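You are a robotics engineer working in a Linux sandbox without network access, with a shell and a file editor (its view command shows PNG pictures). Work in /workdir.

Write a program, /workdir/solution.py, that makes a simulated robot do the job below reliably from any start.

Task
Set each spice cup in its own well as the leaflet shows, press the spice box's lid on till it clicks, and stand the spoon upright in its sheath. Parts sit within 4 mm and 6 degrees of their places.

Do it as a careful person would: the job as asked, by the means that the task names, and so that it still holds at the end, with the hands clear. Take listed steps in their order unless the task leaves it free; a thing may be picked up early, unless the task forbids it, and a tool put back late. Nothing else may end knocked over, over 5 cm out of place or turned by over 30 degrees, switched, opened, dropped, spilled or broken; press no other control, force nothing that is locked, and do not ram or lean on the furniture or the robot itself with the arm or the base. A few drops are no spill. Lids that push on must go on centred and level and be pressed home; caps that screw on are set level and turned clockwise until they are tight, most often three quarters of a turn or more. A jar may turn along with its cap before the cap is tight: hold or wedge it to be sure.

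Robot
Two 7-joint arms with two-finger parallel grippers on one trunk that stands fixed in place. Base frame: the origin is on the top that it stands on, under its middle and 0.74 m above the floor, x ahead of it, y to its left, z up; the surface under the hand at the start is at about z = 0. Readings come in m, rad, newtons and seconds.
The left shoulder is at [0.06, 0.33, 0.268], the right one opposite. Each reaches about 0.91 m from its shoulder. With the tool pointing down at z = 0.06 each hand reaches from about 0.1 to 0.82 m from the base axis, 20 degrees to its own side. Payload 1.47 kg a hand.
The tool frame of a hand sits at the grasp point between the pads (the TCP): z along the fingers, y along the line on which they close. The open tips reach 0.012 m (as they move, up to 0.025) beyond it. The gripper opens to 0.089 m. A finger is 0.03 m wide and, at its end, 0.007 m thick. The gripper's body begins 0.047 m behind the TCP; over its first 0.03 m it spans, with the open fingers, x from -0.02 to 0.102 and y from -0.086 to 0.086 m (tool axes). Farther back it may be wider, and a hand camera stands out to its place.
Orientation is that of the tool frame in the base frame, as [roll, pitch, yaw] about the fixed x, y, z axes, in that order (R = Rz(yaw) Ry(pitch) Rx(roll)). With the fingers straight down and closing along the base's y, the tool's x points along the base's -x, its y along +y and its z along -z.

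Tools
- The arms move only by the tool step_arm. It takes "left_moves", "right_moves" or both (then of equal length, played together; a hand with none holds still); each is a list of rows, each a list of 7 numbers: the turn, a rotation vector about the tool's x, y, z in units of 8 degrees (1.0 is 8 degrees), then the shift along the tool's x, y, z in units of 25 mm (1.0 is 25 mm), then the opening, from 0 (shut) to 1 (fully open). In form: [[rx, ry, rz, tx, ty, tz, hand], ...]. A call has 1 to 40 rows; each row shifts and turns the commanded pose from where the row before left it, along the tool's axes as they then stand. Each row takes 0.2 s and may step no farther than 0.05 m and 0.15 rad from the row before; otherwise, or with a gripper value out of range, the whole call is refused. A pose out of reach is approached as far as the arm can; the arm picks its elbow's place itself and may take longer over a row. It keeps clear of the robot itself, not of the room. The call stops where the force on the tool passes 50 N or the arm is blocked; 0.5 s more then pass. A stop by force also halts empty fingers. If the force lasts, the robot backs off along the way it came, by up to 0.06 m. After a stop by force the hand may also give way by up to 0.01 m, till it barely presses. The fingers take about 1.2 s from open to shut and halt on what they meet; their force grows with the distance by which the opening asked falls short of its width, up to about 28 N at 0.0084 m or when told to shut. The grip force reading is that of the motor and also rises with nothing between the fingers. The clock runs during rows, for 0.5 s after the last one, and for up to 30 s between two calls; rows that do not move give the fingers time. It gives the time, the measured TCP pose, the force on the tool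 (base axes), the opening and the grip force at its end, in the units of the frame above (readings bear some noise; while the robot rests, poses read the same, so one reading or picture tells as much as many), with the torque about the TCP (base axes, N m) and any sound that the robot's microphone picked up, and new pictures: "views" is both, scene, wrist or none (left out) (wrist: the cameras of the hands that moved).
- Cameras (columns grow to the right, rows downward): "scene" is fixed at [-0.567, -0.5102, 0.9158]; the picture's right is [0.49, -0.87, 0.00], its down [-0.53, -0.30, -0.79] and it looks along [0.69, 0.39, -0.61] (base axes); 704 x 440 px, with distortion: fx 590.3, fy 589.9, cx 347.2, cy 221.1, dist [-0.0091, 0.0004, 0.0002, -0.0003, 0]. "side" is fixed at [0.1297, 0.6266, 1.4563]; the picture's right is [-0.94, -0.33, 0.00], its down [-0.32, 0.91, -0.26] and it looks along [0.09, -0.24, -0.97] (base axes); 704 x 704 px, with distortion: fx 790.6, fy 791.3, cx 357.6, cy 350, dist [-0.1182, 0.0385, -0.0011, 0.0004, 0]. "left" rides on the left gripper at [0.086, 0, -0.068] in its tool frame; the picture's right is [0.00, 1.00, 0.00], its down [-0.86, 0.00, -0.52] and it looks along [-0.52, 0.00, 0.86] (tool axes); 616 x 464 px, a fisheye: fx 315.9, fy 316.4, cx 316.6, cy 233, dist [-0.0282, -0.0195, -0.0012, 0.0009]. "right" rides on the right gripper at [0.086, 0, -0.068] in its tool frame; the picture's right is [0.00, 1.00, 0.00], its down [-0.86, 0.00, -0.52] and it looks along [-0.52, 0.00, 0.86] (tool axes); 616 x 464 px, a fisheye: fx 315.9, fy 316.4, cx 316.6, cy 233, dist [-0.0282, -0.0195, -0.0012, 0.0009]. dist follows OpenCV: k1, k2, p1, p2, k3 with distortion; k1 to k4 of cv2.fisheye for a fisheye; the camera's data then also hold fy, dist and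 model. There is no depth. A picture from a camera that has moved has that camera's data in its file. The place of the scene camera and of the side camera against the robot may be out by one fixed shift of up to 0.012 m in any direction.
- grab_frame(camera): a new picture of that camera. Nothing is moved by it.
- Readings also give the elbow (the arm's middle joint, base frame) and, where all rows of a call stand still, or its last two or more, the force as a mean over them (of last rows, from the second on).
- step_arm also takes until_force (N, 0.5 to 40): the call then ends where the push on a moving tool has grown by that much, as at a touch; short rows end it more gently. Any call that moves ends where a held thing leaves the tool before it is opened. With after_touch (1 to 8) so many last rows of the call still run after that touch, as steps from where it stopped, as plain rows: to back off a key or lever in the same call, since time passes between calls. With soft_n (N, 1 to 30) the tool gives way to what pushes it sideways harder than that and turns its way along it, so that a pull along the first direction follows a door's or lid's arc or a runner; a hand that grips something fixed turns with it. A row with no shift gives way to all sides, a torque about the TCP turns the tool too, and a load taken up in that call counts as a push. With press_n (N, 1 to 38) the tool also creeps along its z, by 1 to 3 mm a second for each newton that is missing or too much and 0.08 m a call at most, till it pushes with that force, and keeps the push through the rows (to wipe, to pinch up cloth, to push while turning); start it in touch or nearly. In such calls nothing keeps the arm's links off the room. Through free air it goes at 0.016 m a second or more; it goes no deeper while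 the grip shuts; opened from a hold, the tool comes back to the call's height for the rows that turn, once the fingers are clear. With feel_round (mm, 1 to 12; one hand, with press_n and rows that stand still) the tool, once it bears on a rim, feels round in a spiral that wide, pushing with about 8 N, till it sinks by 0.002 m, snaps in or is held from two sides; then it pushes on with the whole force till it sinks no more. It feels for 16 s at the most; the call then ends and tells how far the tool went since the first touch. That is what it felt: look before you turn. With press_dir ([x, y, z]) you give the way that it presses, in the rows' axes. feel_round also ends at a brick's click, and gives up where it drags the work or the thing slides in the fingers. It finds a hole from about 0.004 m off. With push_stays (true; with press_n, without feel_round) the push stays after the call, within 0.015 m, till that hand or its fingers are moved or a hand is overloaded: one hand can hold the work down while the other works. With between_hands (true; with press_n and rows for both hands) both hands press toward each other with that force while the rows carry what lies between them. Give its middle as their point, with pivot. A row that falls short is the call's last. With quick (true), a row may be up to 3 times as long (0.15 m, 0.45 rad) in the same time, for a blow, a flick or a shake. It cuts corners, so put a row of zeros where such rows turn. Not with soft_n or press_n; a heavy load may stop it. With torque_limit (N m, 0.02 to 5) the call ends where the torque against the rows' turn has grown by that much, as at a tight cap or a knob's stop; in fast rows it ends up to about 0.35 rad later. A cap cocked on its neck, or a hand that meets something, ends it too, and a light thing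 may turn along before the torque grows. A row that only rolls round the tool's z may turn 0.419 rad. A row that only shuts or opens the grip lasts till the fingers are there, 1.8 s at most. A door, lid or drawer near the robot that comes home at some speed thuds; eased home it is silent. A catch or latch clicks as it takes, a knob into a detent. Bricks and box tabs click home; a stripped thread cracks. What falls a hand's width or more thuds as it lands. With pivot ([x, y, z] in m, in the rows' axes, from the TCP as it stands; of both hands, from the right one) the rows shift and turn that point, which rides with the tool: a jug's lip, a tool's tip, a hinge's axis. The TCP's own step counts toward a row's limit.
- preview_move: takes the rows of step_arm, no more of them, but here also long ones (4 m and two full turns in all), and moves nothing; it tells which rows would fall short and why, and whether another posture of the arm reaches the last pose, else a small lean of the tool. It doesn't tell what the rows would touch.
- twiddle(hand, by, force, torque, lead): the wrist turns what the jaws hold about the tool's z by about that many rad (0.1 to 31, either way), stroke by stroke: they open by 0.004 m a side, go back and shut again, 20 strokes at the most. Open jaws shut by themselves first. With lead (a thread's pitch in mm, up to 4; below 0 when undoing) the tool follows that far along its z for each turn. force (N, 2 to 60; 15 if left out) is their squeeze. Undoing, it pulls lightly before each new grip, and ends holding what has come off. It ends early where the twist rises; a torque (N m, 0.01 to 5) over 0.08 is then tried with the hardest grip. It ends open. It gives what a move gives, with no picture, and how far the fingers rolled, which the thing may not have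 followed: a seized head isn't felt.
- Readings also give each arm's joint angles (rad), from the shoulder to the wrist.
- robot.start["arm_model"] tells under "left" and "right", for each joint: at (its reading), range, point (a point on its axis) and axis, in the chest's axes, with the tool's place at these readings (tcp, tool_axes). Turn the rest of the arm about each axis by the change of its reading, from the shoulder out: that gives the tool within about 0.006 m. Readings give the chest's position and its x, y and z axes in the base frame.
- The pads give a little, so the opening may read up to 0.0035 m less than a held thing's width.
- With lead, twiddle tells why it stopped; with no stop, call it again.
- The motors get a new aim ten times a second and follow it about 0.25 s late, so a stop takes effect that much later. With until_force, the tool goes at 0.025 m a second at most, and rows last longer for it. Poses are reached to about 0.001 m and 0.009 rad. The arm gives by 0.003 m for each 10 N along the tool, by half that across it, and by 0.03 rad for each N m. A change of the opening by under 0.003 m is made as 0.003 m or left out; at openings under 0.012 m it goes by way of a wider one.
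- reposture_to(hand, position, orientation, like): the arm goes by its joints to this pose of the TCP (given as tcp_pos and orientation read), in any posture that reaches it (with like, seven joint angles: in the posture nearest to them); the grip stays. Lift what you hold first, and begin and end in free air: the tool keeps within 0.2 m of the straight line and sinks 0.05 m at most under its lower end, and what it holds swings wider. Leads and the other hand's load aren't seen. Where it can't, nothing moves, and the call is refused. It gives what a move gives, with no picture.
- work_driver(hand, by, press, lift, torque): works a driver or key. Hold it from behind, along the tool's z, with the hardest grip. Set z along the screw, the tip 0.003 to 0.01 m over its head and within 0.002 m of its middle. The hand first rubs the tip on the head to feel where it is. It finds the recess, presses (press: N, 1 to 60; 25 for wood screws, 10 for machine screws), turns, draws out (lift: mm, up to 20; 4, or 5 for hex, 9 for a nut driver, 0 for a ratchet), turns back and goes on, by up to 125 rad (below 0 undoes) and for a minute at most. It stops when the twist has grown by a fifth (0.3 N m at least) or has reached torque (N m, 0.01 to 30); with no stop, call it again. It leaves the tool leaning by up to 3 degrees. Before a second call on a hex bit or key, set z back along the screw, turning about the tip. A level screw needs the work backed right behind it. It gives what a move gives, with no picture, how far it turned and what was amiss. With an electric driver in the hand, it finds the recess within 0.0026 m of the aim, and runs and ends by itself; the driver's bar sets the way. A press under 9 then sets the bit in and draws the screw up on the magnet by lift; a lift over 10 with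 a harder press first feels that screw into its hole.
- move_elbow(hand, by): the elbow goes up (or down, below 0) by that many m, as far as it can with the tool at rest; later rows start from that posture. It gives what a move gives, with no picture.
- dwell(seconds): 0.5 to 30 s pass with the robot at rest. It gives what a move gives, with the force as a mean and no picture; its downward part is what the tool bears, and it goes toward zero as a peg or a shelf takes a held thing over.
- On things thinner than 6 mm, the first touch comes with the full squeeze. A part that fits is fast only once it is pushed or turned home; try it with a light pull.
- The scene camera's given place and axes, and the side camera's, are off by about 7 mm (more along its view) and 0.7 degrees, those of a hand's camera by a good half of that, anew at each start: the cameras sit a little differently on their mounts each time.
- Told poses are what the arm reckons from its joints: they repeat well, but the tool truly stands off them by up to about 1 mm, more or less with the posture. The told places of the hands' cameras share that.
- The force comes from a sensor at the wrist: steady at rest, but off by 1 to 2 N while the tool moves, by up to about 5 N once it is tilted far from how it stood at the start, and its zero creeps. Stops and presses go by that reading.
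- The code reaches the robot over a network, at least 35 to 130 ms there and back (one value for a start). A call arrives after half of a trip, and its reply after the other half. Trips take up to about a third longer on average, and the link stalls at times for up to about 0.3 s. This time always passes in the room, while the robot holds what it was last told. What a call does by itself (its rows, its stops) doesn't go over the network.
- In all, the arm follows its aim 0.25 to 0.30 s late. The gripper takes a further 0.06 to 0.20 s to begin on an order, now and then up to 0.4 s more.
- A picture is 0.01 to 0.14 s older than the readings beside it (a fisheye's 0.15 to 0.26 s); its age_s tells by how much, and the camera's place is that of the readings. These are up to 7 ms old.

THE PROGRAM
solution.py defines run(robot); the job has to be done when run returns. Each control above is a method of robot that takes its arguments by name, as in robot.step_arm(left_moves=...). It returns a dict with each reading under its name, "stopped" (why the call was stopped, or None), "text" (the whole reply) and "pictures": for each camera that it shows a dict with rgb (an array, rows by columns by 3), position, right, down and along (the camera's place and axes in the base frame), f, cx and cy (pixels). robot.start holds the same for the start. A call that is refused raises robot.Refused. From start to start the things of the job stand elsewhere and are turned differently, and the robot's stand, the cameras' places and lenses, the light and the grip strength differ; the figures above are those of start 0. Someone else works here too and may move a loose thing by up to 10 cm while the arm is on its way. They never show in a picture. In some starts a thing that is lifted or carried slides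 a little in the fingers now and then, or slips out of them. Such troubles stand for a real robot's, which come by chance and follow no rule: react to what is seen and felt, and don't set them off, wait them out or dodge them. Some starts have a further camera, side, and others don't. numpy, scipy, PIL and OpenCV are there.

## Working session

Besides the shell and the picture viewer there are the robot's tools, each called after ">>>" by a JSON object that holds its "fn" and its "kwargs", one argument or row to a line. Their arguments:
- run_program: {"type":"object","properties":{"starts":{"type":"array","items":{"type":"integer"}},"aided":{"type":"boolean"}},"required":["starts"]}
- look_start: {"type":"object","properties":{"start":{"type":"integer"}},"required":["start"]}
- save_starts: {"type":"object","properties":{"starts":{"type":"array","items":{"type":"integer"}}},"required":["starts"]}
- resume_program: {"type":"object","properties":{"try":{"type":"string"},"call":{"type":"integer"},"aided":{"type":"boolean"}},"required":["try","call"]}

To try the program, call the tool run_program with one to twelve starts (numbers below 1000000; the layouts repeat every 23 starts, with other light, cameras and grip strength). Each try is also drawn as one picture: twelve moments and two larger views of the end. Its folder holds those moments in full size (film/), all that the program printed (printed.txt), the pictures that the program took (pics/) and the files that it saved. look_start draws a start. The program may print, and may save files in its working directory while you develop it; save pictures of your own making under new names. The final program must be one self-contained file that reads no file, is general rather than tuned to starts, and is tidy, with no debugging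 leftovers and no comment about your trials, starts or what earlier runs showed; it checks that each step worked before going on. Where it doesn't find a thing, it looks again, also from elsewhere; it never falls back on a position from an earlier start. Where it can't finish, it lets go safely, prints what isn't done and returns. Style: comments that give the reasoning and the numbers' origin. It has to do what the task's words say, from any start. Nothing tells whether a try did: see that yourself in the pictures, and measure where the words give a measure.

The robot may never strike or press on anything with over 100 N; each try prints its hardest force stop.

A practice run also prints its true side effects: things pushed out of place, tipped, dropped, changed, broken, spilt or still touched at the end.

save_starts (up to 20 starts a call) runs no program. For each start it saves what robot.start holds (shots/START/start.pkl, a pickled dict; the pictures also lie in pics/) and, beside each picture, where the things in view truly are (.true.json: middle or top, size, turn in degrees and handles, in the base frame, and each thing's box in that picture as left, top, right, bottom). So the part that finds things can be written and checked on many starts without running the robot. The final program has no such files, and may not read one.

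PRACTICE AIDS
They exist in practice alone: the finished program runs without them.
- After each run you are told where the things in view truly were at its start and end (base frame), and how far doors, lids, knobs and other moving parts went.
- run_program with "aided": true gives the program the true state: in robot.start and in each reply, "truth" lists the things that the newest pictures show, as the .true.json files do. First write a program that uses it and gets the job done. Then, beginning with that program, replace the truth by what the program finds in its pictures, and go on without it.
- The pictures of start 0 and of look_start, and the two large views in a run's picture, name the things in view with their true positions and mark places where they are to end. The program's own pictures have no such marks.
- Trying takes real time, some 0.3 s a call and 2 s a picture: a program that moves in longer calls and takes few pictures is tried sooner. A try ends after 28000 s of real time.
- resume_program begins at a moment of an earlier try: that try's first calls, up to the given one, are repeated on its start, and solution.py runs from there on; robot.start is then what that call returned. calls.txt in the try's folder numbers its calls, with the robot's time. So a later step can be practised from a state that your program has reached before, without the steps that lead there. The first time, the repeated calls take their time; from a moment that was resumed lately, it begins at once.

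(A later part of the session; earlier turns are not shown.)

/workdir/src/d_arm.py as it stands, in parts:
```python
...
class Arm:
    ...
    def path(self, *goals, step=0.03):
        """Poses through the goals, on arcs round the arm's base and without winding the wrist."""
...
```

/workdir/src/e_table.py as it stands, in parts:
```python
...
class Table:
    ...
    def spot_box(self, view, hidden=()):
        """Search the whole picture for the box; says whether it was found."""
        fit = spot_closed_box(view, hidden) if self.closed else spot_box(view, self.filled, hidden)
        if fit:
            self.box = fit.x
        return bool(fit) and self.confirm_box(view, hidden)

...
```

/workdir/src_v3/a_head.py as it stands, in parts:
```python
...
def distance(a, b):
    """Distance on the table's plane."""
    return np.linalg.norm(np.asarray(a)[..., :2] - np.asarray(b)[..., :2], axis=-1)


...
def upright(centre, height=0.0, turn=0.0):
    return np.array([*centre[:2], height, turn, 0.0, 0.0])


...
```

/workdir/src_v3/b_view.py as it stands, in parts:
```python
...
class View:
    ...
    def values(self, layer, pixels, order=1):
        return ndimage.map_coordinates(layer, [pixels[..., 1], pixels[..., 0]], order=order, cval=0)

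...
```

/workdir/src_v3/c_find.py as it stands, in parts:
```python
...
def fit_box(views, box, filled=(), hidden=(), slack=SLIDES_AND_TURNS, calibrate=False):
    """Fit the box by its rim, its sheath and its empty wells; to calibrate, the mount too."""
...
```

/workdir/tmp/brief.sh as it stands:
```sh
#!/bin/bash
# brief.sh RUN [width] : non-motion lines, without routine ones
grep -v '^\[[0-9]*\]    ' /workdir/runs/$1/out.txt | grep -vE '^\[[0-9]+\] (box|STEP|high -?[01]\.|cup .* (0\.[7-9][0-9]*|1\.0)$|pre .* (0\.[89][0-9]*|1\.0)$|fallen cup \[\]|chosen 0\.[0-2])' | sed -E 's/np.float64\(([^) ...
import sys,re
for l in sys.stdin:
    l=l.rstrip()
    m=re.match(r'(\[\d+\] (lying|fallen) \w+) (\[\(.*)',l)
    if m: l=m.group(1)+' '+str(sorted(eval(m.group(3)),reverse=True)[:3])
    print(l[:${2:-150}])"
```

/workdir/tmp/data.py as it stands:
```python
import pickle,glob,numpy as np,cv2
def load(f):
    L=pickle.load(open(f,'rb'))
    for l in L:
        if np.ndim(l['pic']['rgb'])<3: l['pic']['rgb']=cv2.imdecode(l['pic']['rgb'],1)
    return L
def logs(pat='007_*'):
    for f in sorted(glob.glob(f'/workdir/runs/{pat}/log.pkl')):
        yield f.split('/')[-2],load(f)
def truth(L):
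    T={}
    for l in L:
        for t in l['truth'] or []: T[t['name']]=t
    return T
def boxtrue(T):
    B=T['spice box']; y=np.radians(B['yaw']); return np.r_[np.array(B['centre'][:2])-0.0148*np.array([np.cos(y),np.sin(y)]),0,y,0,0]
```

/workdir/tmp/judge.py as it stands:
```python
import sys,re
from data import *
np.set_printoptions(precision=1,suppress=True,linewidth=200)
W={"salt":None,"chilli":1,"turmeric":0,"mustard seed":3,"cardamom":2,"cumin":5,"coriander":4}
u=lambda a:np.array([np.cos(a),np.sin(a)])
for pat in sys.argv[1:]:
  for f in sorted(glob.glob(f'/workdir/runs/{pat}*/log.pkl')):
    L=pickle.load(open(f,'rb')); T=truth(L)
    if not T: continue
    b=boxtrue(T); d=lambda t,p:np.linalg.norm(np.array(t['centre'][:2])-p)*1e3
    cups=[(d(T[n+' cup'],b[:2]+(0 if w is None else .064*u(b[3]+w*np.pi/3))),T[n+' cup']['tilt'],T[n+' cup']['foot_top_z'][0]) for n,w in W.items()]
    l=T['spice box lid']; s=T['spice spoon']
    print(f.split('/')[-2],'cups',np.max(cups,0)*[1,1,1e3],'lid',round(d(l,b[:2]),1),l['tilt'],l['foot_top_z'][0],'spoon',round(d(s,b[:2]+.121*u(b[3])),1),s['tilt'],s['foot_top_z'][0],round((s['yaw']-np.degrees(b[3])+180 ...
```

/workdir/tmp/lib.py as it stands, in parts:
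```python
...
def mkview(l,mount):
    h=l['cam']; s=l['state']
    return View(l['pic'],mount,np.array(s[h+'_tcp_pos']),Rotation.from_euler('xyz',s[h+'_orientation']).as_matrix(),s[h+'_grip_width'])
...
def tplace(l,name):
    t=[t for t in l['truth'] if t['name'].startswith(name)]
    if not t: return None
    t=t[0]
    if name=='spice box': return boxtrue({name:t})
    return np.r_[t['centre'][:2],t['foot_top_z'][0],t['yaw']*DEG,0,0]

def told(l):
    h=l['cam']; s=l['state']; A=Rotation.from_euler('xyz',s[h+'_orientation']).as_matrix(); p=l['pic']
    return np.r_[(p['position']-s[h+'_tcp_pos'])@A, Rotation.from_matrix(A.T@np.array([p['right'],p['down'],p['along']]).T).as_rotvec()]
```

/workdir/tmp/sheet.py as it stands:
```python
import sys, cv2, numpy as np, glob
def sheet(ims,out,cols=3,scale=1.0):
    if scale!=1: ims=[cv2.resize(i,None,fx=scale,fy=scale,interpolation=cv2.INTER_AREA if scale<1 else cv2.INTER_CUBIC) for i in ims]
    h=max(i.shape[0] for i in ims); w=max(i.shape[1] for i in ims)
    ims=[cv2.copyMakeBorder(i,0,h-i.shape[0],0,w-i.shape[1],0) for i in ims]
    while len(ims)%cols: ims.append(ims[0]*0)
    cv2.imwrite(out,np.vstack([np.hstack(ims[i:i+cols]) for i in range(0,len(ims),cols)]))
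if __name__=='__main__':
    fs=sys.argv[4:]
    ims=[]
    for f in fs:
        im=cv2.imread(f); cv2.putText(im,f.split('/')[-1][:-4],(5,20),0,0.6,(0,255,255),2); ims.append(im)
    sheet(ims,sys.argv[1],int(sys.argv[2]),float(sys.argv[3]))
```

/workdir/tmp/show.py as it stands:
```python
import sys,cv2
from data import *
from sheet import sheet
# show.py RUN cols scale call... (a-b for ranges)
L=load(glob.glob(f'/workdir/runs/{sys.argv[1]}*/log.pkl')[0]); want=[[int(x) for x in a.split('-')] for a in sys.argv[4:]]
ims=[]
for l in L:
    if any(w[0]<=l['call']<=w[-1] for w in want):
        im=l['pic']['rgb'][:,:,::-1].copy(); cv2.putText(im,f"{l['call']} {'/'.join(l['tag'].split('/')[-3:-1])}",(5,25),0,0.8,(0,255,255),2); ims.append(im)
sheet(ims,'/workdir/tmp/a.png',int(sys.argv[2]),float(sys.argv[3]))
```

>>> {"fn": "run_program", "kwargs": {
  "starts": [108,112,113,114,115,116,117,118,119,120,121,122],
  "aided": true
}}

```text
start 108: the program ran to its end; ended at 585 s after 342 calls; force stops 0; side effects: none; picture: runs/033_start108/film.png
truly, at the start (base frame, m): spice box middle [0.391, 0.103, 0.02], turned 135.0 degrees; salt cup middle [0.359, 0.357, 0.021], turned 127.0 degrees; turmeric cup middle [0.234, 0.184, 0.021], turned 146.0 degrees; chilli cup middle [0.225, 0.303, 0.021], turned -79.0 degrees; cardamom cup middle [0.395, 0.431, 0.021], turned -148.0 degrees; mustard seed cup middle [0.299, -0.094, 0.021], turned -135.0 degrees; coriander cup middle [0.074, 0.138, 0.021], turned 98.0 degrees; cumin cup middle [0.211, -0.043, 0.021], turned -52.0 degrees; spice spoon middle [0.687, 0.429, 0.055], turned -137.0 degrees; spice box lid middle [0.598, 0.3, 0.027], turned -135.0 degrees; leaflet middle [0.585, -0.033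, 0.133], turned -134.0 degrees
truly, at the end (base frame, m): spice box middle [0.391, 0.103, 0.02], turned 135.0 degrees; salt cup middle [0.401, 0.092, 0.025], turned 72.0 degrees; turmeric cup middle [0.357, 0.138, 0.025], turned 108.0 degrees; chilli cup middle [0.339, 0.076, 0.025], turned -76.0 degrees; cardamom cup middle [0.384, 0.03, 0.025], turned 93.0 degrees; mustard seed cup middle [0.446, 0.047, 0.025], turned -55.0 degrees; coriander cup middle [0.463, 0.109, 0.025], turned -159.0 degrees; cumin cup middle [0.419, 0.154, 0.025], turned -62.0 degrees; spice spoon middle [0.316, 0.178, 0.055], turned 135.0 degrees; spice box lid middle [0.401, 0.093, 0.049], turned -147.0 degrees; second socket switch middle [0.316, -0.458, 0.407], turned to -7.0 degrees (shut -7.0, open 7.0)
truly, parts that move: second socket switch turns from -7 (shut) to 7 (open) degrees: -7 at the start, -7 to -7 on the way, -7 at the end
cpu 32  1 setbacks

start 112: the program ran to its end; ended at 544 s after 324 calls; force stops 0; side effects: none; picture: runs/033_start112/film.png
truly, at the start (base frame, m): spice box middle [0.405, 0.141, 0.02], turned 124.0 degrees; salt cup middle [0.376, 0.408, 0.021], turned -50.0 degrees; turmeric cup middle [0.103, -0.128, 0.021], turned -94.0 degrees; chilli cup middle [0.145, 0.118, 0.021], turned 29.0 degrees; cardamom cup middle [0.308, 0.52, 0.021], turned 110.0 degrees; mustard seed cup middle [0.321, 0.335, 0.021], turned -170.0 degrees; coriander cup middle [0.119, -0.022, 0.021], turned -18.0 degrees; cumin cup middle [0.249, 0.051, 0.021], turned -70.0 degrees; spice spoon middle [0.713, 0.454, 0.055], turned -130.0 degrees; spice box lid middle [0.615, 0.291, 0.027], turned -133.0 degrees; leaflet middle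 [0.593, -0.042, 0.133], turned -135.0 degrees
truly, at the end (base frame, m): spice box middle [0.405, 0.141, 0.02], turned 124.0 degrees; salt cup middle [0.413, 0.129, 0.025], turned -79.0 degrees; turmeric cup middle [0.377, 0.182, 0.025], turned -59.0 degrees; chilli cup middle [0.349, 0.124, 0.025], turned 87.0 degrees; cardamom cup middle [0.384, 0.07, 0.025], turned -46.0 degrees; mustard seed cup middle [0.448, 0.075, 0.025], turned 140.0 degrees; coriander cup middle [0.478, 0.133, 0.025], turned -34.0 degrees; cumin cup middle [0.441, 0.185, 0.025], turned 35.0 degrees; spice spoon middle [0.346, 0.232, 0.055], turned 124.0 degrees; spice box lid middle [0.413, 0.128, 0.049], turned -159.0 degrees; second socket switch middle [0.316, -0.458, 0.407], turned to -7.0 degrees (shut -7.0, open 7.0)
truly, parts that move: second socket switch turns from -7 (shut) to 7 (open) degrees: -7 at the start, -7 to -7 on the way, -7 at the end
cpu 29  1 setbacks

start 113: the program ran to its end; ended at 597 s after 348 calls; force stops 0; side effects: none; picture: runs/033_start113/film.png
truly, at the start (base frame, m): spice box middle [0.378, 0.135, 0.02], turned 135.0 degrees; salt cup middle [0.452, 0.518, 0.021], turned -161.0 degrees; turmeric cup middle [0.024, -0.196, 0.021], turned 174.0 degrees; chilli cup middle [0.257, -0.116, 0.021], turned 155.0 degrees; cardamom cup middle [0.203, 0.352, 0.021], turned 94.0 degrees; mustard seed cup middle [0.171, 0.183, 0.021], turned -16.0 degrees; coriander cup middle [0.162, -0.057, 0.021], turned 120.0 degrees; cumin cup middle [0.183, 0.065, 0.021], turned -123.0 degrees; spice spoon middle [0.602, 0.475, 0.055], turned -159.0 degrees; spice box lid middle [0.561, 0.278, 0.027], turned -131.0 degrees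; spoon stand middle [0.602, 0.475, 0.014], turned -159.0 degrees; leaflet middle [0.647, 0.028, 0.133], turned -135.0 degrees
truly, at the end (base frame, m): spice box middle [0.378, 0.135, 0.02], turned 135.0 degrees; salt cup middle [0.39, 0.125, 0.025], turned 141.0 degrees; turmeric cup middle [0.343, 0.171, 0.025], turned -157.0 degrees; chilli cup middle [0.326, 0.11, 0.025], turned 136.0 degrees; cardamom cup middle [0.373, 0.063, 0.025], turned -22.0 degrees; mustard seed cup middle [0.434, 0.08, 0.025], turned 2.0 degrees; coriander cup middle [0.451, 0.141, 0.025], turned 95.0 degrees; cumin cup middle [0.405, 0.188, 0.025], turned -11.0 degrees; spice spoon middle [0.303, 0.212, 0.055], turned 134.0 degrees; spice box lid middle [0.389, 0.125, 0.049], turned -157.0 degrees; second socket switch middle [0.316, -0.458, 0.407], turned to -7.0 degrees (shut -7.0, open 7.0)
truly, parts that move: second socket switch turns from -7 (shut) to 7 (open) degrees: -7 at the start, -7 to -7 on the way, -7 at the end
cpu 31  0 setbacks

start 114: the program ran to its end; ended at 529 s after 316 calls; force stops 0; side effects: none; picture: runs/033_start114/film.png
truly, at the start (base frame, m): spice box middle [0.414, 0.12, 0.02], turned -122.0 degrees; salt cup middle [0.509, 0.508, 0.021], turned -143.0 degrees; turmeric cup middle [0.157, -0.112, 0.021], turned 53.0 degrees; chilli cup middle [0.305, -0.144, 0.021], turned 166.0 degrees; cardamom cup middle [0.708, 0.454, 0.021], turned -41.0 degrees; mustard seed cup middle [0.215, 0.003, 0.021], turned -152.0 degrees; coriander cup middle [0.178, 0.083, 0.021], turned 144.0 degrees; cumin cup middle [0.152, 0.272, 0.021], turned 38.0 degrees; spice spoon middle [0.602, 0.503, 0.055], turned -134.0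 degrees; spice box lid middle [0.598, 0.301, 0.027], turned -135.0 degrees; second socket switch middle [0.316, -0.458, 0.407], turned to -7.0 degrees (shut -7.0, open 7.0); spoon stand middle [0.602, 0.503, 0.014], turned -134.0 degrees; leaflet middle [0.593, -0.042, 0.133], turned -135.0 degrees
truly, at the end (base frame, m): spice box middle [0.414, 0.12, 0.02], turned -122.0 degrees; salt cup middle [0.422, 0.132, 0.025], turned 152.0 degrees; turmeric cup middle [0.388, 0.078, 0.025], turned 18.0 degrees; chilli cup middle [0.452, 0.076, 0.025], turned -151.0 degrees; cardamom cup middle [0.487, 0.13, 0.025], turned -51.0 degrees; mustard seed cup middle [0.456, 0.187, 0.025], turned -42.0 degrees; coriander cup middle [0.391, 0.189, 0.025], turned 145.0 degrees; cumin cup middle [0.358, 0.135, 0.025], turned 52.0 degrees; spice spoon middle [0.357, 0.029, 0.055], turned -122.0 degrees; spice box lid middle [0.422, 0.132, 0.049], turned -160.0 degrees; second socket switch middle [0.316, -0.458, 0.407], turned to -7.0 degrees (shut -7.0, open 7.0)
truly, parts that move: second socket switch turns from -7 (shut) to 7 (open) degrees: -7 at the start, -7 to -7 on the way, -7 at the end
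cpu 30  1 setbacks

start 115: the program ran to its end; ended at 1021 s after 537 calls; force stops 0; side effects: none; picture: runs/033_start115/film.png
truly, at the start (base frame, m): spice box middle [0.392, 0.109, 0.02], turned 142.0 degrees; salt cup middle [0.242, 0.343, 0.021], turned -137.0 degrees; turmeric cup middle [0.089, -0.164, 0.021], turned 105.0 degrees; chilli cup middle [0.12, 0.004, 0.021], turned 160.0 degrees; cardamom cup middle [0.532, 0.589, 0.021], turned -73.0 degrees; mustard seed cup middle [0.045, 0.154, 0.021], turned -125.0 degrees; coriander cup middle [0.25, 0.012, 0.021], turned -38.0 degrees; cumin cup middle [0.167, 0.301, 0.021], turned 143.0 degrees; spice spoon middle [0.474, 0.497, 0.055], turned -118.0 degrees; spice box lid middle [0.598, 0.287, 0.027], turned -136.0 degrees; second socket switch middle [0.316, -0.458, 0.407], turned to -7.0 degrees (shut -7.0, open 7.0); spoon stand middle [0.474, 0.497, 0.014], turned -118.0 degrees; leaflet middle [0.593, -0.042, 0.133], turned -135.0 degrees
truly, at the end (base frame, m): spice box middle [0.392, 0.109, 0.02], turned 142.0 degrees; salt cup middle [0.404, 0.1, 0.025], turned -55.0 degrees; turmeric cup middle [0.353, 0.14, 0.025], turned 133.0 degrees; chilli cup middle [0.345, 0.077, 0.025], turned -172.0 degrees; cardamom cup middle [0.396, 0.037, 0.025], turned 161.0 degrees; mustard seed cup middle [0.454, 0.061, 0.025], turned -79.0 degrees; coriander cup middle [0.463, 0.124, 0.025], turned 47.0 degrees; cumin cup middle [0.412, 0.163, 0.025], turned -152.0 degrees; spice spoon middle [0.31, 0.176, 0.055], turned 142.0 degrees; spice box lid middle [0.404, 0.1, 0.049], turned 153.0 degrees; second socket switch middle [0.316, -0.458, 0.407], turned to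 -7.0 degrees (shut -7.0, open 7.0); spoon stand middle [0.474, 0.497, 0.014], turned -118.0 degrees
truly, parts that move: second socket switch turns from -7 (shut) to 7 (open) degrees: -7 at the start, -7 to -7 on the way, -7 at the end
cpu 70  4 setbacks

start 116: the program ran to its end; ended at 571 s after 356 calls; force stops 0; side effects: none; picture: runs/033_start116/film.png
truly, at the start (base frame, m): spice box middle [0.381, 0.142, 0.02], turned -150.0 degrees; salt cup middle [0.72, 0.487, 0.021], turned 152.0 degrees; turmeric cup middle [0.158, 0.044, 0.021], turned -5.0 degrees; chilli cup middle [0.244, 0.322, 0.021], turned -137.0 degrees; cardamom cup middle [0.42, 0.373, 0.021], turned 173.0 degrees; mustard seed cup middle [0.145, 0.16, 0.021], turned 138.0 degrees; coriander cup middle [0.11, -0.194, 0.021], turned 172.0 degrees; cumin cup middle [0.206, 0.238, 0.021], turned -25.0 degrees; spice spoon middle [0.51, 0.496, 0.055], turned -98.0 degrees; spice box lid middle [0.598, 0.3, 0.027], turned -135.0 degrees; leaflet middle [0.593, -0.042, 0.133], turned -135.0 degrees; spoon stand middle [0.51, 0.496, 0.014], turned -98.0 degrees
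truly, at the end (base frame, m): spice box middle [0.381, 0.142, 0.02], turned -150.0 degrees; salt cup middle [0.393, 0.149, 0.025], turned 109.0 degrees; turmeric cup middle [0.338, 0.116, 0.025], turned 38.0 degrees; chilli cup middle [0.393, 0.085, 0.025], turned 145.0 degrees; cardamom cup middle [0.448, 0.117, 0.025], turned 138.0 degrees; mustard seed cup middle [0.449, 0.18, 0.025], turned -109.0 degrees; coriander cup middle [0.393, 0.212, 0.025], turned 162.0 degrees; cumin cup middle [0.338, 0.181, 0.025], turned -37.0 degrees; spice spoon middle [0.289, 0.087, 0.055], turned -150.0 degrees; spice box lid middle [0.393, 0.149, 0.049], turned -161.0 degrees; second socket switch middle [0.316, -0.458, 0.407], turned to -7.0 degrees (shut -7.0, open 7.0)
truly, parts that move: second socket switch turns from -7 (shut) to 7 (open) degrees: -7 at the start, -7 to -7 on the way, -7 at the end
cpu 32  0 setbacks

start 117: the program ran to its end; ended at 550 s after 330 calls; force stops 0; side effects: none; picture: runs/033_start117/film.png
truly, at the start (base frame, m): spice box middle [0.336, 0.124, 0.02], turned -135.0 degrees; salt cup middle [0.284, 0.368, 0.021], turned -55.0 degrees; turmeric cup middle [0.129, -0.135, 0.021], turned 45.0 degrees; chilli cup middle [0.2, 0.276, 0.021], turned -43.0 degrees; cardamom cup middle [0.638, 0.519, 0.021], turned -67.0 degrees; mustard seed cup middle [0.497, 0.07, 0.021], turned 87.0 degrees; coriander cup middle [0.23, -0.105, 0.021], turned 104.0 degrees; cumin cup middle [0.114, 0.105, 0.021], turned 101.0 degrees; spice spoon middle [0.479, 0.428, 0.055], turned -170.0 degrees; spice box lid middle [0.576, 0.252, 0.027], turned -136.0 degrees; leaflet middle [0.558, -0.077, 0.133], turned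 -135.0 degrees; spoon stand middle [0.479, 0.428, 0.014], turned -170.0 degrees
truly, at the end (base frame, m): spice box middle [0.336, 0.124, 0.02], turned -135.0 degrees; salt cup middle [0.346, 0.135, 0.025], turned -99.0 degrees; turmeric cup middle [0.3, 0.088, 0.025], turned 141.0 degrees; chilli cup middle [0.363, 0.073, 0.025], turned -88.0 degrees; cardamom cup middle [0.408, 0.117, 0.025], turned -101.0 degrees; mustard seed cup middle [0.392, 0.18, 0.025], turned 123.0 degrees; coriander cup middle [0.33, 0.197, 0.025], turned 159.0 degrees; cumin cup middle [0.285, 0.151, 0.025], turned 149.0 degrees; spice spoon middle [0.26, 0.049, 0.055], turned -134.0 degrees; spice box lid middle [0.347, 0.134, 0.049], turned -161.0 degrees; second socket switch middle [0.281, -0.493, 0.407], turned to -7.0 degrees (shut -7.0, open 7.0)
truly, parts that move: second socket switch turns from -7 (shut) to 7 (open) degrees: -7 at the start, -7 to -7 on the way, -7 at the end
cpu 30  0 setbacks

start 118: the program ran to its end; ended at 537 s after 307 calls; force stops 0; side effects: none; picture: runs/033_start118/film.png
truly, at the start (base frame, m): spice box middle [0.391, 0.157, 0.02], turned -136.0 degrees; salt cup middle [0.661, 0.573, 0.021], turned -11.0 degrees; turmeric cup middle [0.16, -0.003, 0.021], turned 152.0 degrees; chilli cup middle [0.179, 0.094, 0.021], turned 69.0 degrees; cardamom cup middle [0.264, 0.267, 0.021], turned -120.0 degrees; mustard seed cup middle [0.247, -0.089, 0.021], turned 174.0 degrees; coriander cup middle [0.098, 0.149, 0.021], turned -41.0 degrees; cumin cup middle [0.301, -0.006, 0.021], turned -53.0 degrees; spice spoon middle [0.713, 0.437, 0.055], turned -164.0 degrees; spice box lid middle [0.598,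 0.3, 0.027], turned -135.0 degrees; leaflet middle [0.653, 0.035, 0.133], turned -135.0 degrees; spoon stand middle [0.713, 0.437, 0.014], turned -164.0 degrees
truly, at the end (base frame, m): spice box middle [0.391, 0.157, 0.02], turned -136.0 degrees; salt cup middle [0.402, 0.167, 0.025], turned -58.0 degrees; turmeric cup middle [0.356, 0.123, 0.025], turned 111.0 degrees; chilli cup middle [0.417, 0.104, 0.025], turned 64.0 degrees; cardamom cup middle [0.464, 0.148, 0.025], turned -117.0 degrees; mustard seed cup middle [0.449, 0.212, 0.025], turned 176.0 degrees; coriander cup middle [0.387, 0.23, 0.025], turned -10.0 degrees; cumin cup middle [0.34, 0.185, 0.025], turned 30.0 degrees; spice spoon middle [0.314, 0.083, 0.055], turned -136.0 degrees; spice box lid middle [0.402, 0.167, 0.049], turned -157.0 degrees; second socket switch middle [0.316, -0.458, 0.407], turned to -7.0 degrees (shut -7.0, open 7.0)
truly, parts that move: second socket switch turns from -7 (shut) to 7 (open) degrees: -7 at the start, -7 to -7 on the way, -7 at the end
cpu 27  0 setbacks

start 119: the program ran to its end; ended at 612 s after 374 calls; force stops 0; side effects: none; picture: runs/033_start119/film.png
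truly, at the start (base frame, m): spice box middle [0.419, 0.134, 0.02], turned -148.0 degrees; salt cup middle [0.582, 0.248, 0.021], turned -61.0 degrees; turmeric cup middle [0.292, -0.037, 0.021], turned -145.0 degrees; chilli cup middle [0.2, 0.051, 0.021], turned -128.0 degrees; cardamom cup middle [0.423, 0.408, 0.021], turned -73.0 degrees; mustard seed cup middle [0.25, 0.268, 0.021], turned -124.0 degrees; coriander cup middle [0.12, 0.159, 0.021], turned 42.0 degrees; cumin cup middle [0.141, -0.084, 0.021], turned -109.0 degrees; spice spoon middle [0.475, 0.542, 0.055], turned -103.0 degrees; spice box lid middle [0.708, 0.368, 0.027], turned -125.0 degrees; leaflet middle [0.593, -0.042, 0.133], turned -135.0 degrees; spoon stand middle [0.475, 0.542, 0.014], turned -103.0 degrees
truly, at the end (base frame, m): spice box middle [0.419, 0.134, 0.02], turned -148.0 degrees; salt cup middle [0.43, 0.142, 0.025], turned -79.0 degrees; turmeric cup middle [0.377, 0.108, 0.025], turned 167.0 degrees; chilli cup middle [0.433, 0.078, 0.025], turned -144.0 degrees; cardamom cup middle [0.488, 0.112, 0.025], turned -112.0 degrees; mustard seed cup middle [0.486, 0.175, 0.025], turned -85.0 degrees; coriander cup middle [0.429, 0.205, 0.025], turned 14.0 degrees; cumin cup middle [0.375, 0.172, 0.025], turned 1.0 degrees; spice spoon middle [0.329, 0.079, 0.055], turned -148.0 degrees; spice box lid middle [0.431, 0.142, 0.049], turned -158.0 degrees; second socket switch middle [0.316, -0.458, 0.407], turned to -7.0 degrees (shut -7.0, open 7.0); spoon stand middle [0.475, 0.542, 0.014], turned -103.0 degrees
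truly, parts that move: second socket switch turns from -7 (shut) to 7 (open) degrees: -7 at the start, -7 to -7 on the way, -7 at the end
cpu 34  2 setbacks

start 120: the program ran to its end; ended at 485 s after 291 calls; force stops 0; side effects: none; picture: runs/033_start120/film.png
truly, at the start (base frame, m): spice box middle [0.419, 0.118, 0.02], turned -138.0 degrees; salt cup middle [0.527, 0.517, 0.021], turned 85.0 degrees; turmeric cup middle [0.203, 0.071, 0.021], turned -65.0 degrees; chilli cup middle [0.398, 0.373, 0.021], turned -124.0 degrees; cardamom cup middle [0.274, 0.458, 0.021], turned 152.0 degrees; mustard seed cup middle [0.327, -0.075, 0.021], turned -25.0 degrees; coriander cup middle [0.314, 0.261, 0.021], turned -140.0 degrees; cumin cup middle [0.233, 0.161, 0.021], turned -144.0 degrees; spice spoon middle [0.602, 0.48, 0.055], turned -116.0 degrees; spice box lid middle [0.716, 0.353, 0.027], turned 128.0 degrees; leaflet middle [0.593, -0.042, 0.133], turned -135.0 degrees; spoon stand middle [0.602, 0.48, 0.014], turned -116.0 degrees
truly, at the end (base frame, m): spice box middle [0.419, 0.118, 0.02], turned -138.0 degrees; salt cup middle [0.429, 0.127, 0.025], turned 34.0 degrees; turmeric cup middle [0.381, 0.085, 0.025], turned 24.0 degrees; chilli cup middle [0.444, 0.065, 0.025], turned 164.0 degrees; cardamom cup middle [0.489, 0.108, 0.025], turned 103.0 degrees; mustard seed cup middle [0.478, 0.17, 0.025], turned -19.0 degrees; coriander cup middle [0.417, 0.19, 0.025], turned 159.0 degrees; cumin cup middle [0.369, 0.147, 0.025], turned -146.0 degrees; spice spoon middle [0.339, 0.048, 0.055], turned -138.0 degrees; spice box lid middle [0.43, 0.128, 0.049], turned 97.0 degrees; second socket switch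 middle [0.316, -0.458, 0.407], turned to -7.0 degrees (shut -7.0, open 7.0)
truly, parts that move: second socket switch turns from -7 (shut) to 7 (open) degrees: -7 at the start, -7 to -7 on the way, -7 at the end
cpu 27  0 setbacks

start 121: the program ran to its end; ended at 777 s after 424 calls; force stops 0; side effects: none; picture: runs/033_start121/film.png
truly, at the start (base frame, m): spice box middle [0.364, 0.141, 0.02], turned -135.0 degrees; salt cup middle [0.422, 0.396, 0.021], turned 100.0 degrees; turmeric cup middle [0.204, 0.001, 0.021], turned -54.0 degrees; chilli cup middle [0.191, 0.289, 0.021], turned -86.0 degrees; cardamom cup middle [0.286, 0.356, 0.021], turned -52.0 degrees; mustard seed cup middle [0.274, -0.059, 0.021], turned -71.0 degrees; coriander cup middle [0.105, 0.207, 0.021], turned 103.0 degrees; cumin cup middle [0.149, 0.089, 0.021], turned 128.0 degrees; spice spoon middle [0.719, 0.421, 0.055], turned -106.0 degrees; spice box lid middle [0.585, 0.298, 0.027], turned -138.0 degrees; leaflet middle [0.567, -0.046, 0.133], turned -134.0 degrees
truly, at the end (base frame, m): spice box middle [0.364, 0.141, 0.02], turned -135.0 degrees; salt cup middle [0.422, 0.396, 0.021], turned 100.0 degrees; turmeric cup middle [0.204, 0.001, 0.021], turned -54.0 degrees; chilli cup middle [0.191, 0.289, 0.021], turned -86.0 degrees; cardamom cup middle [0.286, 0.356, 0.021], turned -52.0 degrees; mustard seed cup middle [0.274, -0.059, 0.021], turned -71.0 degrees; coriander cup middle [0.105, 0.207, 0.021], turned 103.0 degrees; cumin cup middle [0.149, 0.089, 0.021], turned 128.0 degrees; spice spoon middle [0.719, 0.421, 0.055], turned -106.0 degrees; spice box lid middle [0.585, 0.298, 0.027], turned -138.0 degrees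; leaflet middle [0.567, -0.046, 0.133], turned -134.0 degrees
cpu 32 [421] Not done: finding the parts; setting the salt in its w 6 setbacks

start 122: the program ran to its end; ended at 618 s after 363 calls; force stops 0; side effects: none; picture: runs/033_start122/film.png
truly, at the start (base frame, m): spice box middle [0.406, 0.144, 0.02], turned 147.0 degrees; salt cup middle [0.446, 0.402, 0.021], turned 49.0 degrees; turmeric cup middle [0.065, -0.124, 0.021], turned 171.0 degrees; chilli cup middle [0.167, 0.261, 0.021], turned 25.0 degrees; cardamom cup middle [0.306, 0.387, 0.021], turned 6.0 degrees; mustard seed cup middle [0.274, 0.285, 0.021], turned -52.0 degrees; coriander cup middle [0.285, -0.012, 0.021], turned 8.0 degrees; cumin cup middle [0.128, 0.025, 0.021], turned -141.0 degrees; spice spoon middle [0.514, 0.544, 0.055], turned -148.0 degrees; spice box lid middle [0.598, 0.3, 0.027], turned -135.0 degrees; leaflet middle [0.586, -0.038, 0.133], turned -134.0 degrees; spoon stand middle [0.514, 0.544, 0.014], turned -148.0 degrees
truly, at the end (base frame, m): spice box middle [0.406, 0.144, 0.02], turned 147.0 degrees; salt cup middle [0.418, 0.138, 0.025], turned 107.0 degrees; turmeric cup middle [0.364, 0.172, 0.025], turned -78.0 degrees; chilli cup middle [0.361, 0.107, 0.025], turned 100.0 degrees; cardamom cup middle [0.416, 0.073, 0.025], turned -98.0 degrees; mustard seed cup middle [0.472, 0.101, 0.025], turned -69.0 degrees; coriander cup middle [0.475, 0.166, 0.025], turned -22.0 degrees; cumin cup middle [0.422, 0.201, 0.025], turned -80.0 degrees; spice spoon middle [0.316, 0.202, 0.055], turned 147.0 degrees; spice box lid middle [0.418, 0.137, 0.049], turned -160.0 degrees; second socket switch middle [0.316,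 -0.458, 0.407], turned to -7.0 degrees (shut -7.0, open 7.0)
truly, parts that move: second socket switch turns from -7 (shut) to 7 (open) degrees: -7 at the start, -7 to -7 on the way, -7 at the end
cpu 32  2 setbacks
```

```bash
cd /workdir; tmp/brief.sh 033_start121 170 | head -20; echo; tmp/brief.sh 033_start115 150 | head -50; cd tmp; python judge.py 033; for s in 108 112 114 119 122; do echo $s; grep -h "Setback" ../runs/033_start$s/out.txt | cut -c1-120; done
```

```text
[73] Setback: the right camera cannot be calibrated on the box.
[141] Setback: the right camera cannot be calibrated on the box.
[209] Setback: the right camera cannot be calibrated on the box.
[277] Setback: the right camera cannot be calibrated on the box.
[349] Setback: the right camera cannot be calibrated on the box.
[421] Setback: the right camera cannot be calibrated on the box.
[421] Not done: finding the parts; setting the salt in its well; setting the chilli in its well; setting the turmeric in its well; setting the mustard seed in its well; s

[61] chosen 0.39 0 10 0.0 0.07
[72] Setback: the salt slipped out of the fingers.
[78] strays [[0.214, 0.335, 0.026]]
[88] fallen cup [(0.72, 0.7, 0.88, 90), (0.71, 0.7, 0.88, 90), (0.7, 0.7, 0.88, 90)]
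[88] MOVED fallen salt [0.2236 0.3313 0.026 ] 90 0.7
[101] fallen cup [(0.9, 0.74, 0.94, 90), (0.87, 0.73, 0.94, 90), (0.86, 0.73, 0.94, 90)]
[101] MOVED fallen salt [0.2233 0.3318 0.026 ] 90 0.74
[106] chosen 4.87 -165 -15 0.0 0.07
[125] strays [[0.359, 0.364, 0.026]]
[135] fallen cup [(1.03, 0.76, 1.0, 90), (1.03, 0.76, 1.0, 90)]
[135] MOVED fallen salt [0.3603 0.3626 0.026 ] 90 0.76
[147] fallen cup [(0.92, 0.73, 1.0, 90), (0.92, 0.73, 1.0, 90), (0.91, 0.73, 1.0, 90)]
[147] MOVED fallen salt [0.3603 0.3624 0.026 ] 90 0.73
[152] chosen 2.4 0 25 0.0 0.07
[155] Setback: a finger met something at the salt.
[161] strays [[0.389, 0.428, 0.026]]
[170] fallen cup [(1.05, 0.76, 1.0, 90), (1.03, 0.76, 1.0, 90)]
[170] MOVED fallen salt [0.3909 0.4255 0.026 ] 90 0.76
[181] fallen cup [(0.91, 0.73, 1.0, 90), (0.91, 0.73, 1.0, 90)]
[181] MOVED fallen salt [0.3908 0.4248 0.026 ] 90 0.73
[186] chosen 2.55 -10 20 0.0 0.07
[197] high 3.3
[222] cup salt [0.3 0.2] 0.66
[238] grain 0.08 0.75
[238] MOVED in hand chilli [0.0, 0.0, -6.0, 0.0, 0.0, 0.0]
[254] chosen 0.43 -15 15 0.0 0.07
[296] chosen 0.46 45 15 0.0 0.07
[348] grain 0.0 0.87
[348] MOVED in hand cardamom [0.0, 0.0, -4.4, 0.0, 0.0, 0.0]
[359] chosen 0.52 0 25 0.0 0.07
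[385] Setback: the cumin slipped out of the fingers.
[403] grain -0.04 0.86
[403] MOVED in hand cumin [0.0, 0.0, -5.2, 0.0, 0.0, 0.0]
[425] grain -0.08 0.66
[425] MOVED in hand coriander [0.0, 0.0, -1.6, 0.0, 0.0, 0.0]
[441] pre lid [0.1 0.3] 0.76
[447] Setback: the lid slipped out of the fingers.
[453] strays [[0.54, 0.206, 0.026], [0.561, 0.261, 0.026]]
[461] fallen lid [(0.8, 0.85, 13), (0.8, 0.85, 13), (0.22, 0.84, 3)]
[461] MOVED fallen lid [0.5387 0.1875 0.0508] 13 0.8
[472] fallen lid [(0.84, 0.85, 13), (0.84, 0.85, 13), (0.84, 0.85, 13)]
[472] MOVED fallen lid [0.5389 0.1873 0.0507] 13 0.84
[485] hold lid [ 0.7 -0.3  0.   0.  -2.8 -4.9] 0.64 1.0
[487] hold lid [-0.  -0.3 -0.   0.  -3.3 -4.6] 0.65 1.0
[495] lid [-0.1  0.1 -0.3  0.   0.1  4.6] 0.8491379310344828
[499] press 20 snap -0.0015000000000000013
[504] lid [-0.2  0.1 -1.6  0.   1.   6.4] 0.8798283261802575
[510] stand [0.47413815 0.49740732 0.         4.22091473 0.         0.        ] 0.9733588840190068
[523] hold spoon [  0.2  -0.1   1.1   0.   -1.4 -30.3] 0.92 1.0
[525] hold spoon [ 0.  -0.1  0.9  0.   0.1 16. ] 0.87 0.95
033_start108 cups [1.2 0.  4. ] lid 0.7 0 0.022 spoon 0.1 1 0.004 0
033_start112 cups [1.7 0.  4. ] lid 0.8 0 0.022 spoon 3.0 3 0.004 0
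033_start113 cups [2.1 0.  4. ] lid 0.7 0 0.022 spoon 1.9 0 0.004 -1
033_start114 cups [1.2 0.  4. ] lid 0.6 0 0.022 spoon 1.2 0 0.004 0
033_start115 cups [1.3 0.  4. ] lid 0.4 0 0.022 spoon 2.3 1 0.004 0
033_start116 cups [1.6 0.  4. ] lid 0.9 0 0.022 spoon 1.9 0 0.004 0
033_start117 cups [1.7 0.  4. ] lid 0.7 0 0.022 spoon 0.9 1 0.004 1
033_start118 cups [1.8 0.  4. ] lid 0.5 0 0.022 spoon 0.6 0 0.004 0
033_start119 cups [1.6 0.  4. ] lid 0.6 0 0.022 spoon 1.3 0 0.004 0
033_start120 cups [1.9 0.  4. ] lid 0.1 0 0.022 spoon 1.5 1 0.004 0
033_start121 cups [294.3   0.    0. ] lid 256.5 0 0.0 spoon 557.7 0 0.004 29
033_start122 cups [2.1 0.  4. ] lid 1.1 0 0.022 spoon 0.9 1 0.004 0
108
[107] Setback: the chilli slipped out of the fingers.
112
[65] Setback: the salt is not where it was.
114
[94] Setback: the chilli is not where it was.
119
[210] Setback: the cumin slipped out of the fingers.
[280] Setback: the coriander slipped out of the fingers.
122
[67] Setback: the salt is not where it was.
[171] Setback: the turmeric cannot be made out in the hand.
```

```bash
cd /workdir/tmp; python show.py 033_start121 4 0.55 27-73; cat > cal.py <<'E'
from lib import *
import lib; lib.print=lambda *a:None
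L=load(glob.glob(f'/workdir/runs/{sys.argv[1]}*/log.pkl')[0])
for h in ('left','right'):
    C=[l for l in L if 'calibrate' in l['tag'] and l['cam']==h][:4]; m=told(C[0]); V=[mkview(l,m) for l in C]
    tb=tplace(C[0],'spice box'); S=[spot_box(v) for v in V]
    print(h,[l['call'] for l in C],[s and (round(s.quality,2),round(s.shown,2),round(distance(s.x,tb)*1e3,1)) for s in S])
    for b in (next(filter(None,S[::-1])).x if any(S) else tb,tb):
        f=fit_box(V,b,calibrate=True); print('  ',round(f.quality,2),round(f.shown,2),((f.x[:6]-tb)*1e3).round(1),((f.x[6:]-m)*1e3).round(1))
E
python cal.py 033_start121
```

```text
left [32, 35, 37, 40] [(np.float64(0.85), np.float64(1.0), np.float64(2.5)), (np.float64(0.87), np.float64(1.0), np.float64(2.6)), (np.float64(0.82), np.float64(1.0), np.float64(3.2)), (np.float64(0.83), np.float64(0.99), np.float64(3.1))]
   0.85 1.0 [  -0.3   -0.1    0.  6284.1    0.     0. ] [ -1.5  -2.7  -2.9 -10.5   2.3  -1.9]
   0.85 1.0 [-0.3 -0.2  0.   0.9  0.   0. ] [ -1.5  -2.7  -2.9 -10.5   2.4  -1.8]
right [47, 50, 52, 55] [(np.float64(0.79), np.float64(1.0), np.float64(4.5)), (np.float64(0.82), np.float64(1.0), np.float64(6.7)), (np.float64(0.84), np.float64(0.99), np.float64(8.4)), (np.float64(0.83), np.float64(0.99), np.float64(7.5))]
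   0.6 0.99 [  -1.1    0.6    0.  6271.     0.     0. ] [ 0.5  5.8  0.7 14.7 11.8  8.6]
   0.81 0.99 [-0.3  0.1  0.   0.2  0.   0. ] [ 5.2  3.4  1.8 -1.6  9.3 -5.8]
```

View /workdir/tmp/a.png

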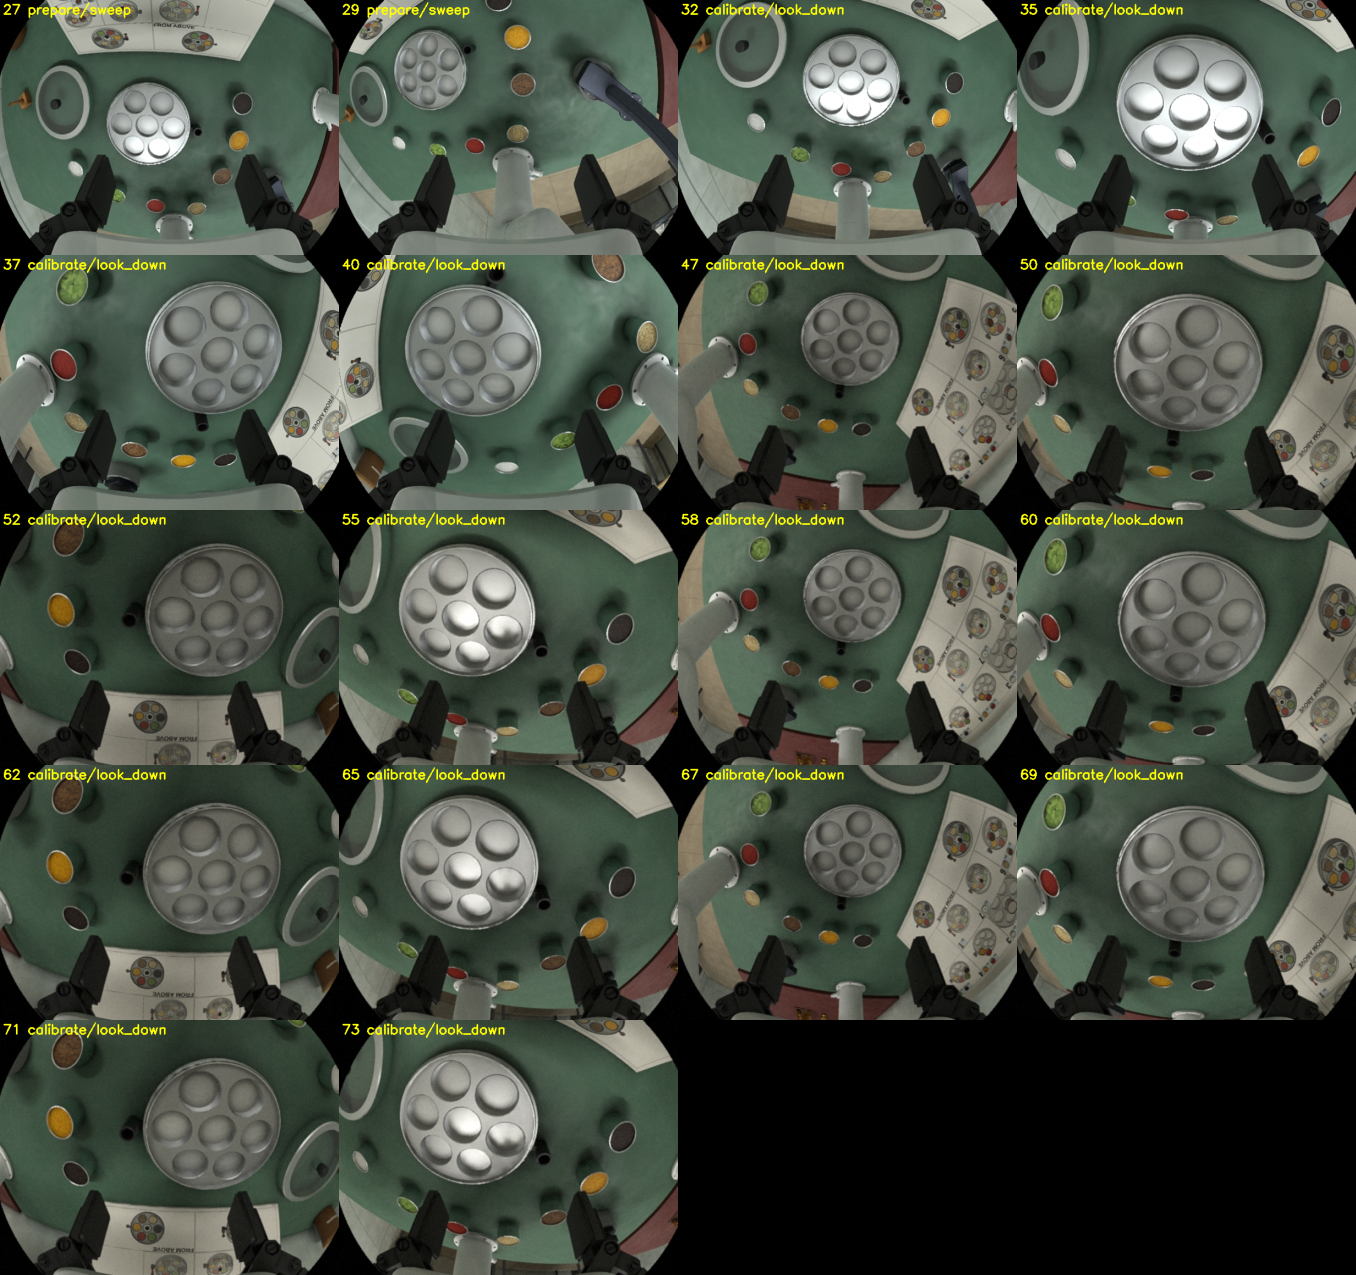

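```bash
cd /workdir/tmp; cat > cal2.py <<'E'
from lib import *
import lib,zlib,os; lib.print=lambda *a:None
from multiprocessing import Pool
def get(d):
    L=load(d+'/log.pkl'); out=[]
    for h in ('left','right'):
        C=[l for l in L if 'calibrate' in l['tag'] and l['cam']==h][-4:]
        if len(C)<4: continue
        m=told(C[0]); V=[mkview(l,m) for l in C]; tb=tplace(C[-1],'spice box')
        f=fit_box(V,tb,calibrate=True)
        if f.quality>.72: out.append(dict(logs=[dict(l,truth=None) for l in C],told=m,mount=f.x[6:],box=f.x[:6],q=f.quality,run=os.path.basename(d)))
    return out
if __name__=='__main__':
    R=sum(Pool(2).map(get,sorted(glob.glob('/workdir/runs/029_*')+glob.glob('/workdir/runs/033_*'))),[])
    pickle.dump(R,open('cal.pkl','wb'))
    E=np.array([r['mount']-r['told'] for r in R])*1e3
    print(len(R),'std',E.std(0).round(1),'max',abs(E).max(0).round(1),'q',np.sort([r['q'] for r in R])[[0,1,2,-1]].round(2))
E
python cal2.py
```

```text
48 std [3.4 2.7 4.  3.9 5.2 5.2] max [ 7.1  6.  10.7 12.1 12.1 14. ] q [0.8  0.81 0.81 0.87]
```

```bash
cd /workdir/tmp; cat > cal3.py <<'E'
from lib import *
import lib,time; lib.print=lambda *a:None
from multiprocessing import Pool
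R=pickle.load(open('cal.pkl','rb'))
def one(i):
    r=R[i]; g=np.random.default_rng(i); e=g.normal(size=6)*np.array([3.4]*3+[5]*3)*1e-3*1.8
    m=r['mount']+e; V=[mkview(l,m) for l in r['logs']]; S=[s.x for s in map(spot_box,V) if s]
    if not S: return i,e,0,{}
    ok=lambda f:(round(float(f.quality),2),round(float(np.linalg.norm(f.x[6:9]-r['mount'][:3])*1e3),1))
    out={}
    fits=[fit_box(V,s,calibrate=True) for s in S]
    out['last']=ok(fits[-1]); out['each']=ok(max(fits,key=lambda f:f.quality))
    mean=upright(np.mean(S,0),turn=S[-1][3]); f=fit_box(V,mean,calibrate=True); out['mean']=ok(f)
    f=fits[-1]
    for _ in range(2): m[:]=f.x[6:]; f=fit_box(V,f.x[:6],calibrate=True)
    out['again']=ok(f); m[:]=r['mount']+e
    f=max(fits,key=lambda f:f.quality); m[:]=f.x[6:]; f=fit_box(V,f.x[:6],calibrate=True); out['each+again']=ok(f)
    return i,e,len(S),out
if __name__=='__main__':
    O=Pool(2).map(one,range(len(R)))
    for k in ('last','each','mean','again','each+again'): print(k,sum(o[k][0]>.72 and o[k][1]<1 for *_,o in O if o),'of',len(O),'false ok',sum(o[k][0]>.72 and o[k][1]>=1 for *_,o in O if o))
    for i,e,n,o in O:
        if not o or min(v[0] for v in o.values())<.72 or n<3: print(i,(e*1e3).round(),n,o)
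E
time python cal3.py
```

```text
last 33 of 48 false ok 1
each 40 of 48 false ok 1
mean 43 of 48 false ok 0
again 44 of 48 false ok 0
each+again 44 of 48 false ok 0
3 [ 12. -16.   3.  -5.  -4.  -2.] 4 {'last': (0.41, 24.2), 'each': (0.55, 15.5), 'mean': (0.55, 16.3), 'again': (0.42, 29.3), 'each+again': (0.55, 9.4)}
5 [-5. -8. -2.  4. 10.  1.] 3 {'last': (0.69, 11.1), 'each': (0.81, 0.0), 'mean': (0.81, 0.0), 'again': (0.81, 0.0), 'each+again': (0.81, 0.0)}
6 [  6.  11. -16.  -1.   9.  12.] 4 {'last': (0.68, 5.5), 'each': (0.84, 0.0), 'mean': (0.84, 0.1), 'again': (0.84, 0.0), 'each+again': (0.84, 0.0)}
8 [-11.  -8.  -8.  -3. -21.  -2.] 3 {'last': (0.42, 14.3), 'each': (0.56, 14.0), 'mean': (0.3, 23.2), 'again': (0.56, 12.7), 'each+again': (0.56, 9.4)}
10 [-7. -4. -5.  2. -2.  1.] 3 {'last': (0.53, 10.6), 'each': (0.85, 0.0), 'mean': (0.85, 0.0), 'again': (0.85, 0.0), 'each+again': (0.85, 0.0)}
12 [ -0.   6.   5.   7.  15. -11.] 4 {'last': (0.69, 3.6), 'each': (0.86, 0.0), 'mean': (0.86, 0.0), 'again': (0.86, 0.0), 'each+again': (0.86, 0.0)}
13 [ 11. -19.   6.   1.  12.   3.] 3 {'last': (0.35, 26.5), 'each': (0.52, 27.8), 'mean': (0.4, 18.8), 'again': (0.36, 29.3), 'each+again': (0.53, 32.7)}
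15 [-9. -6.  2. -5.  5.  7.] 4 {'last': (0.54, 11.7), 'each': (0.84, 0.0), 'mean': (0.84, 0.0), 'again': (0.84, 0.0), 'each+again': (0.84, 0.0)}
22 [ -9.  -7.  -8.  -6.  13. -14.] 3 {'last': (0.43, 9.4), 'each': (0.68, 14.3), 'mean': (0.83, 0.0), 'again': (0.83, 0.0), 'each+again': (0.83, 0.1)}
26 [-12. -18.   7.  14.  12.  -4.] 3 {'last': (0.34, 19.5), 'each': (0.51, 14.3), 'mean': (0.52, 15.3), 'again': (0.57, 4.4), 'each+again': (0.54, 11.6)}
27 [  8.   5.   6. -10.   8.  -2.] 3 {'last': (0.71, 10.8), 'each': (0.71, 10.8), 'mean': (0.85, 0.0), 'again': (0.86, 0.0), 'each+again': (0.86, 0.1)}
34 [-0. -8. 16.  4.  6. -2.] 3 {'last': (0.7, 6.1), 'each': (0.84, 0.0), 'mean': (0.83, 0.0), 'again': (0.83, 0.0), 'each+again': (0.83, 0.0)}
40 [-7. -7. -5.  7. -9. -9.] 3 {'last': (0.42, 9.9), 'each': (0.59, 8.7), 'mean': (0.85, 0.0), 'again': (0.85, 0.0), 'each+again': (0.85, 0.0)}
44 [ 9.  1.  2. 10.  7.  5.] 4 {'last': (0.56, 9.9), 'each': (0.83, 0.0), 'mean': (0.83, 0.0), 'again': (0.83, 0.0), 'each+again': (0.83, 0.0)}
47 [ -4.   1. -12. -17. -13.  -7.] 3 {'last': (0.76, 2.9), 'each': (0.76, 2.9), 'mean': (0.33, 21.3), 'again': (0.87, 0.0), 'each+again': (0.87, 0.0)}
real	2m43.980s
user	5m14.867s
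sys	0m1.162s
```

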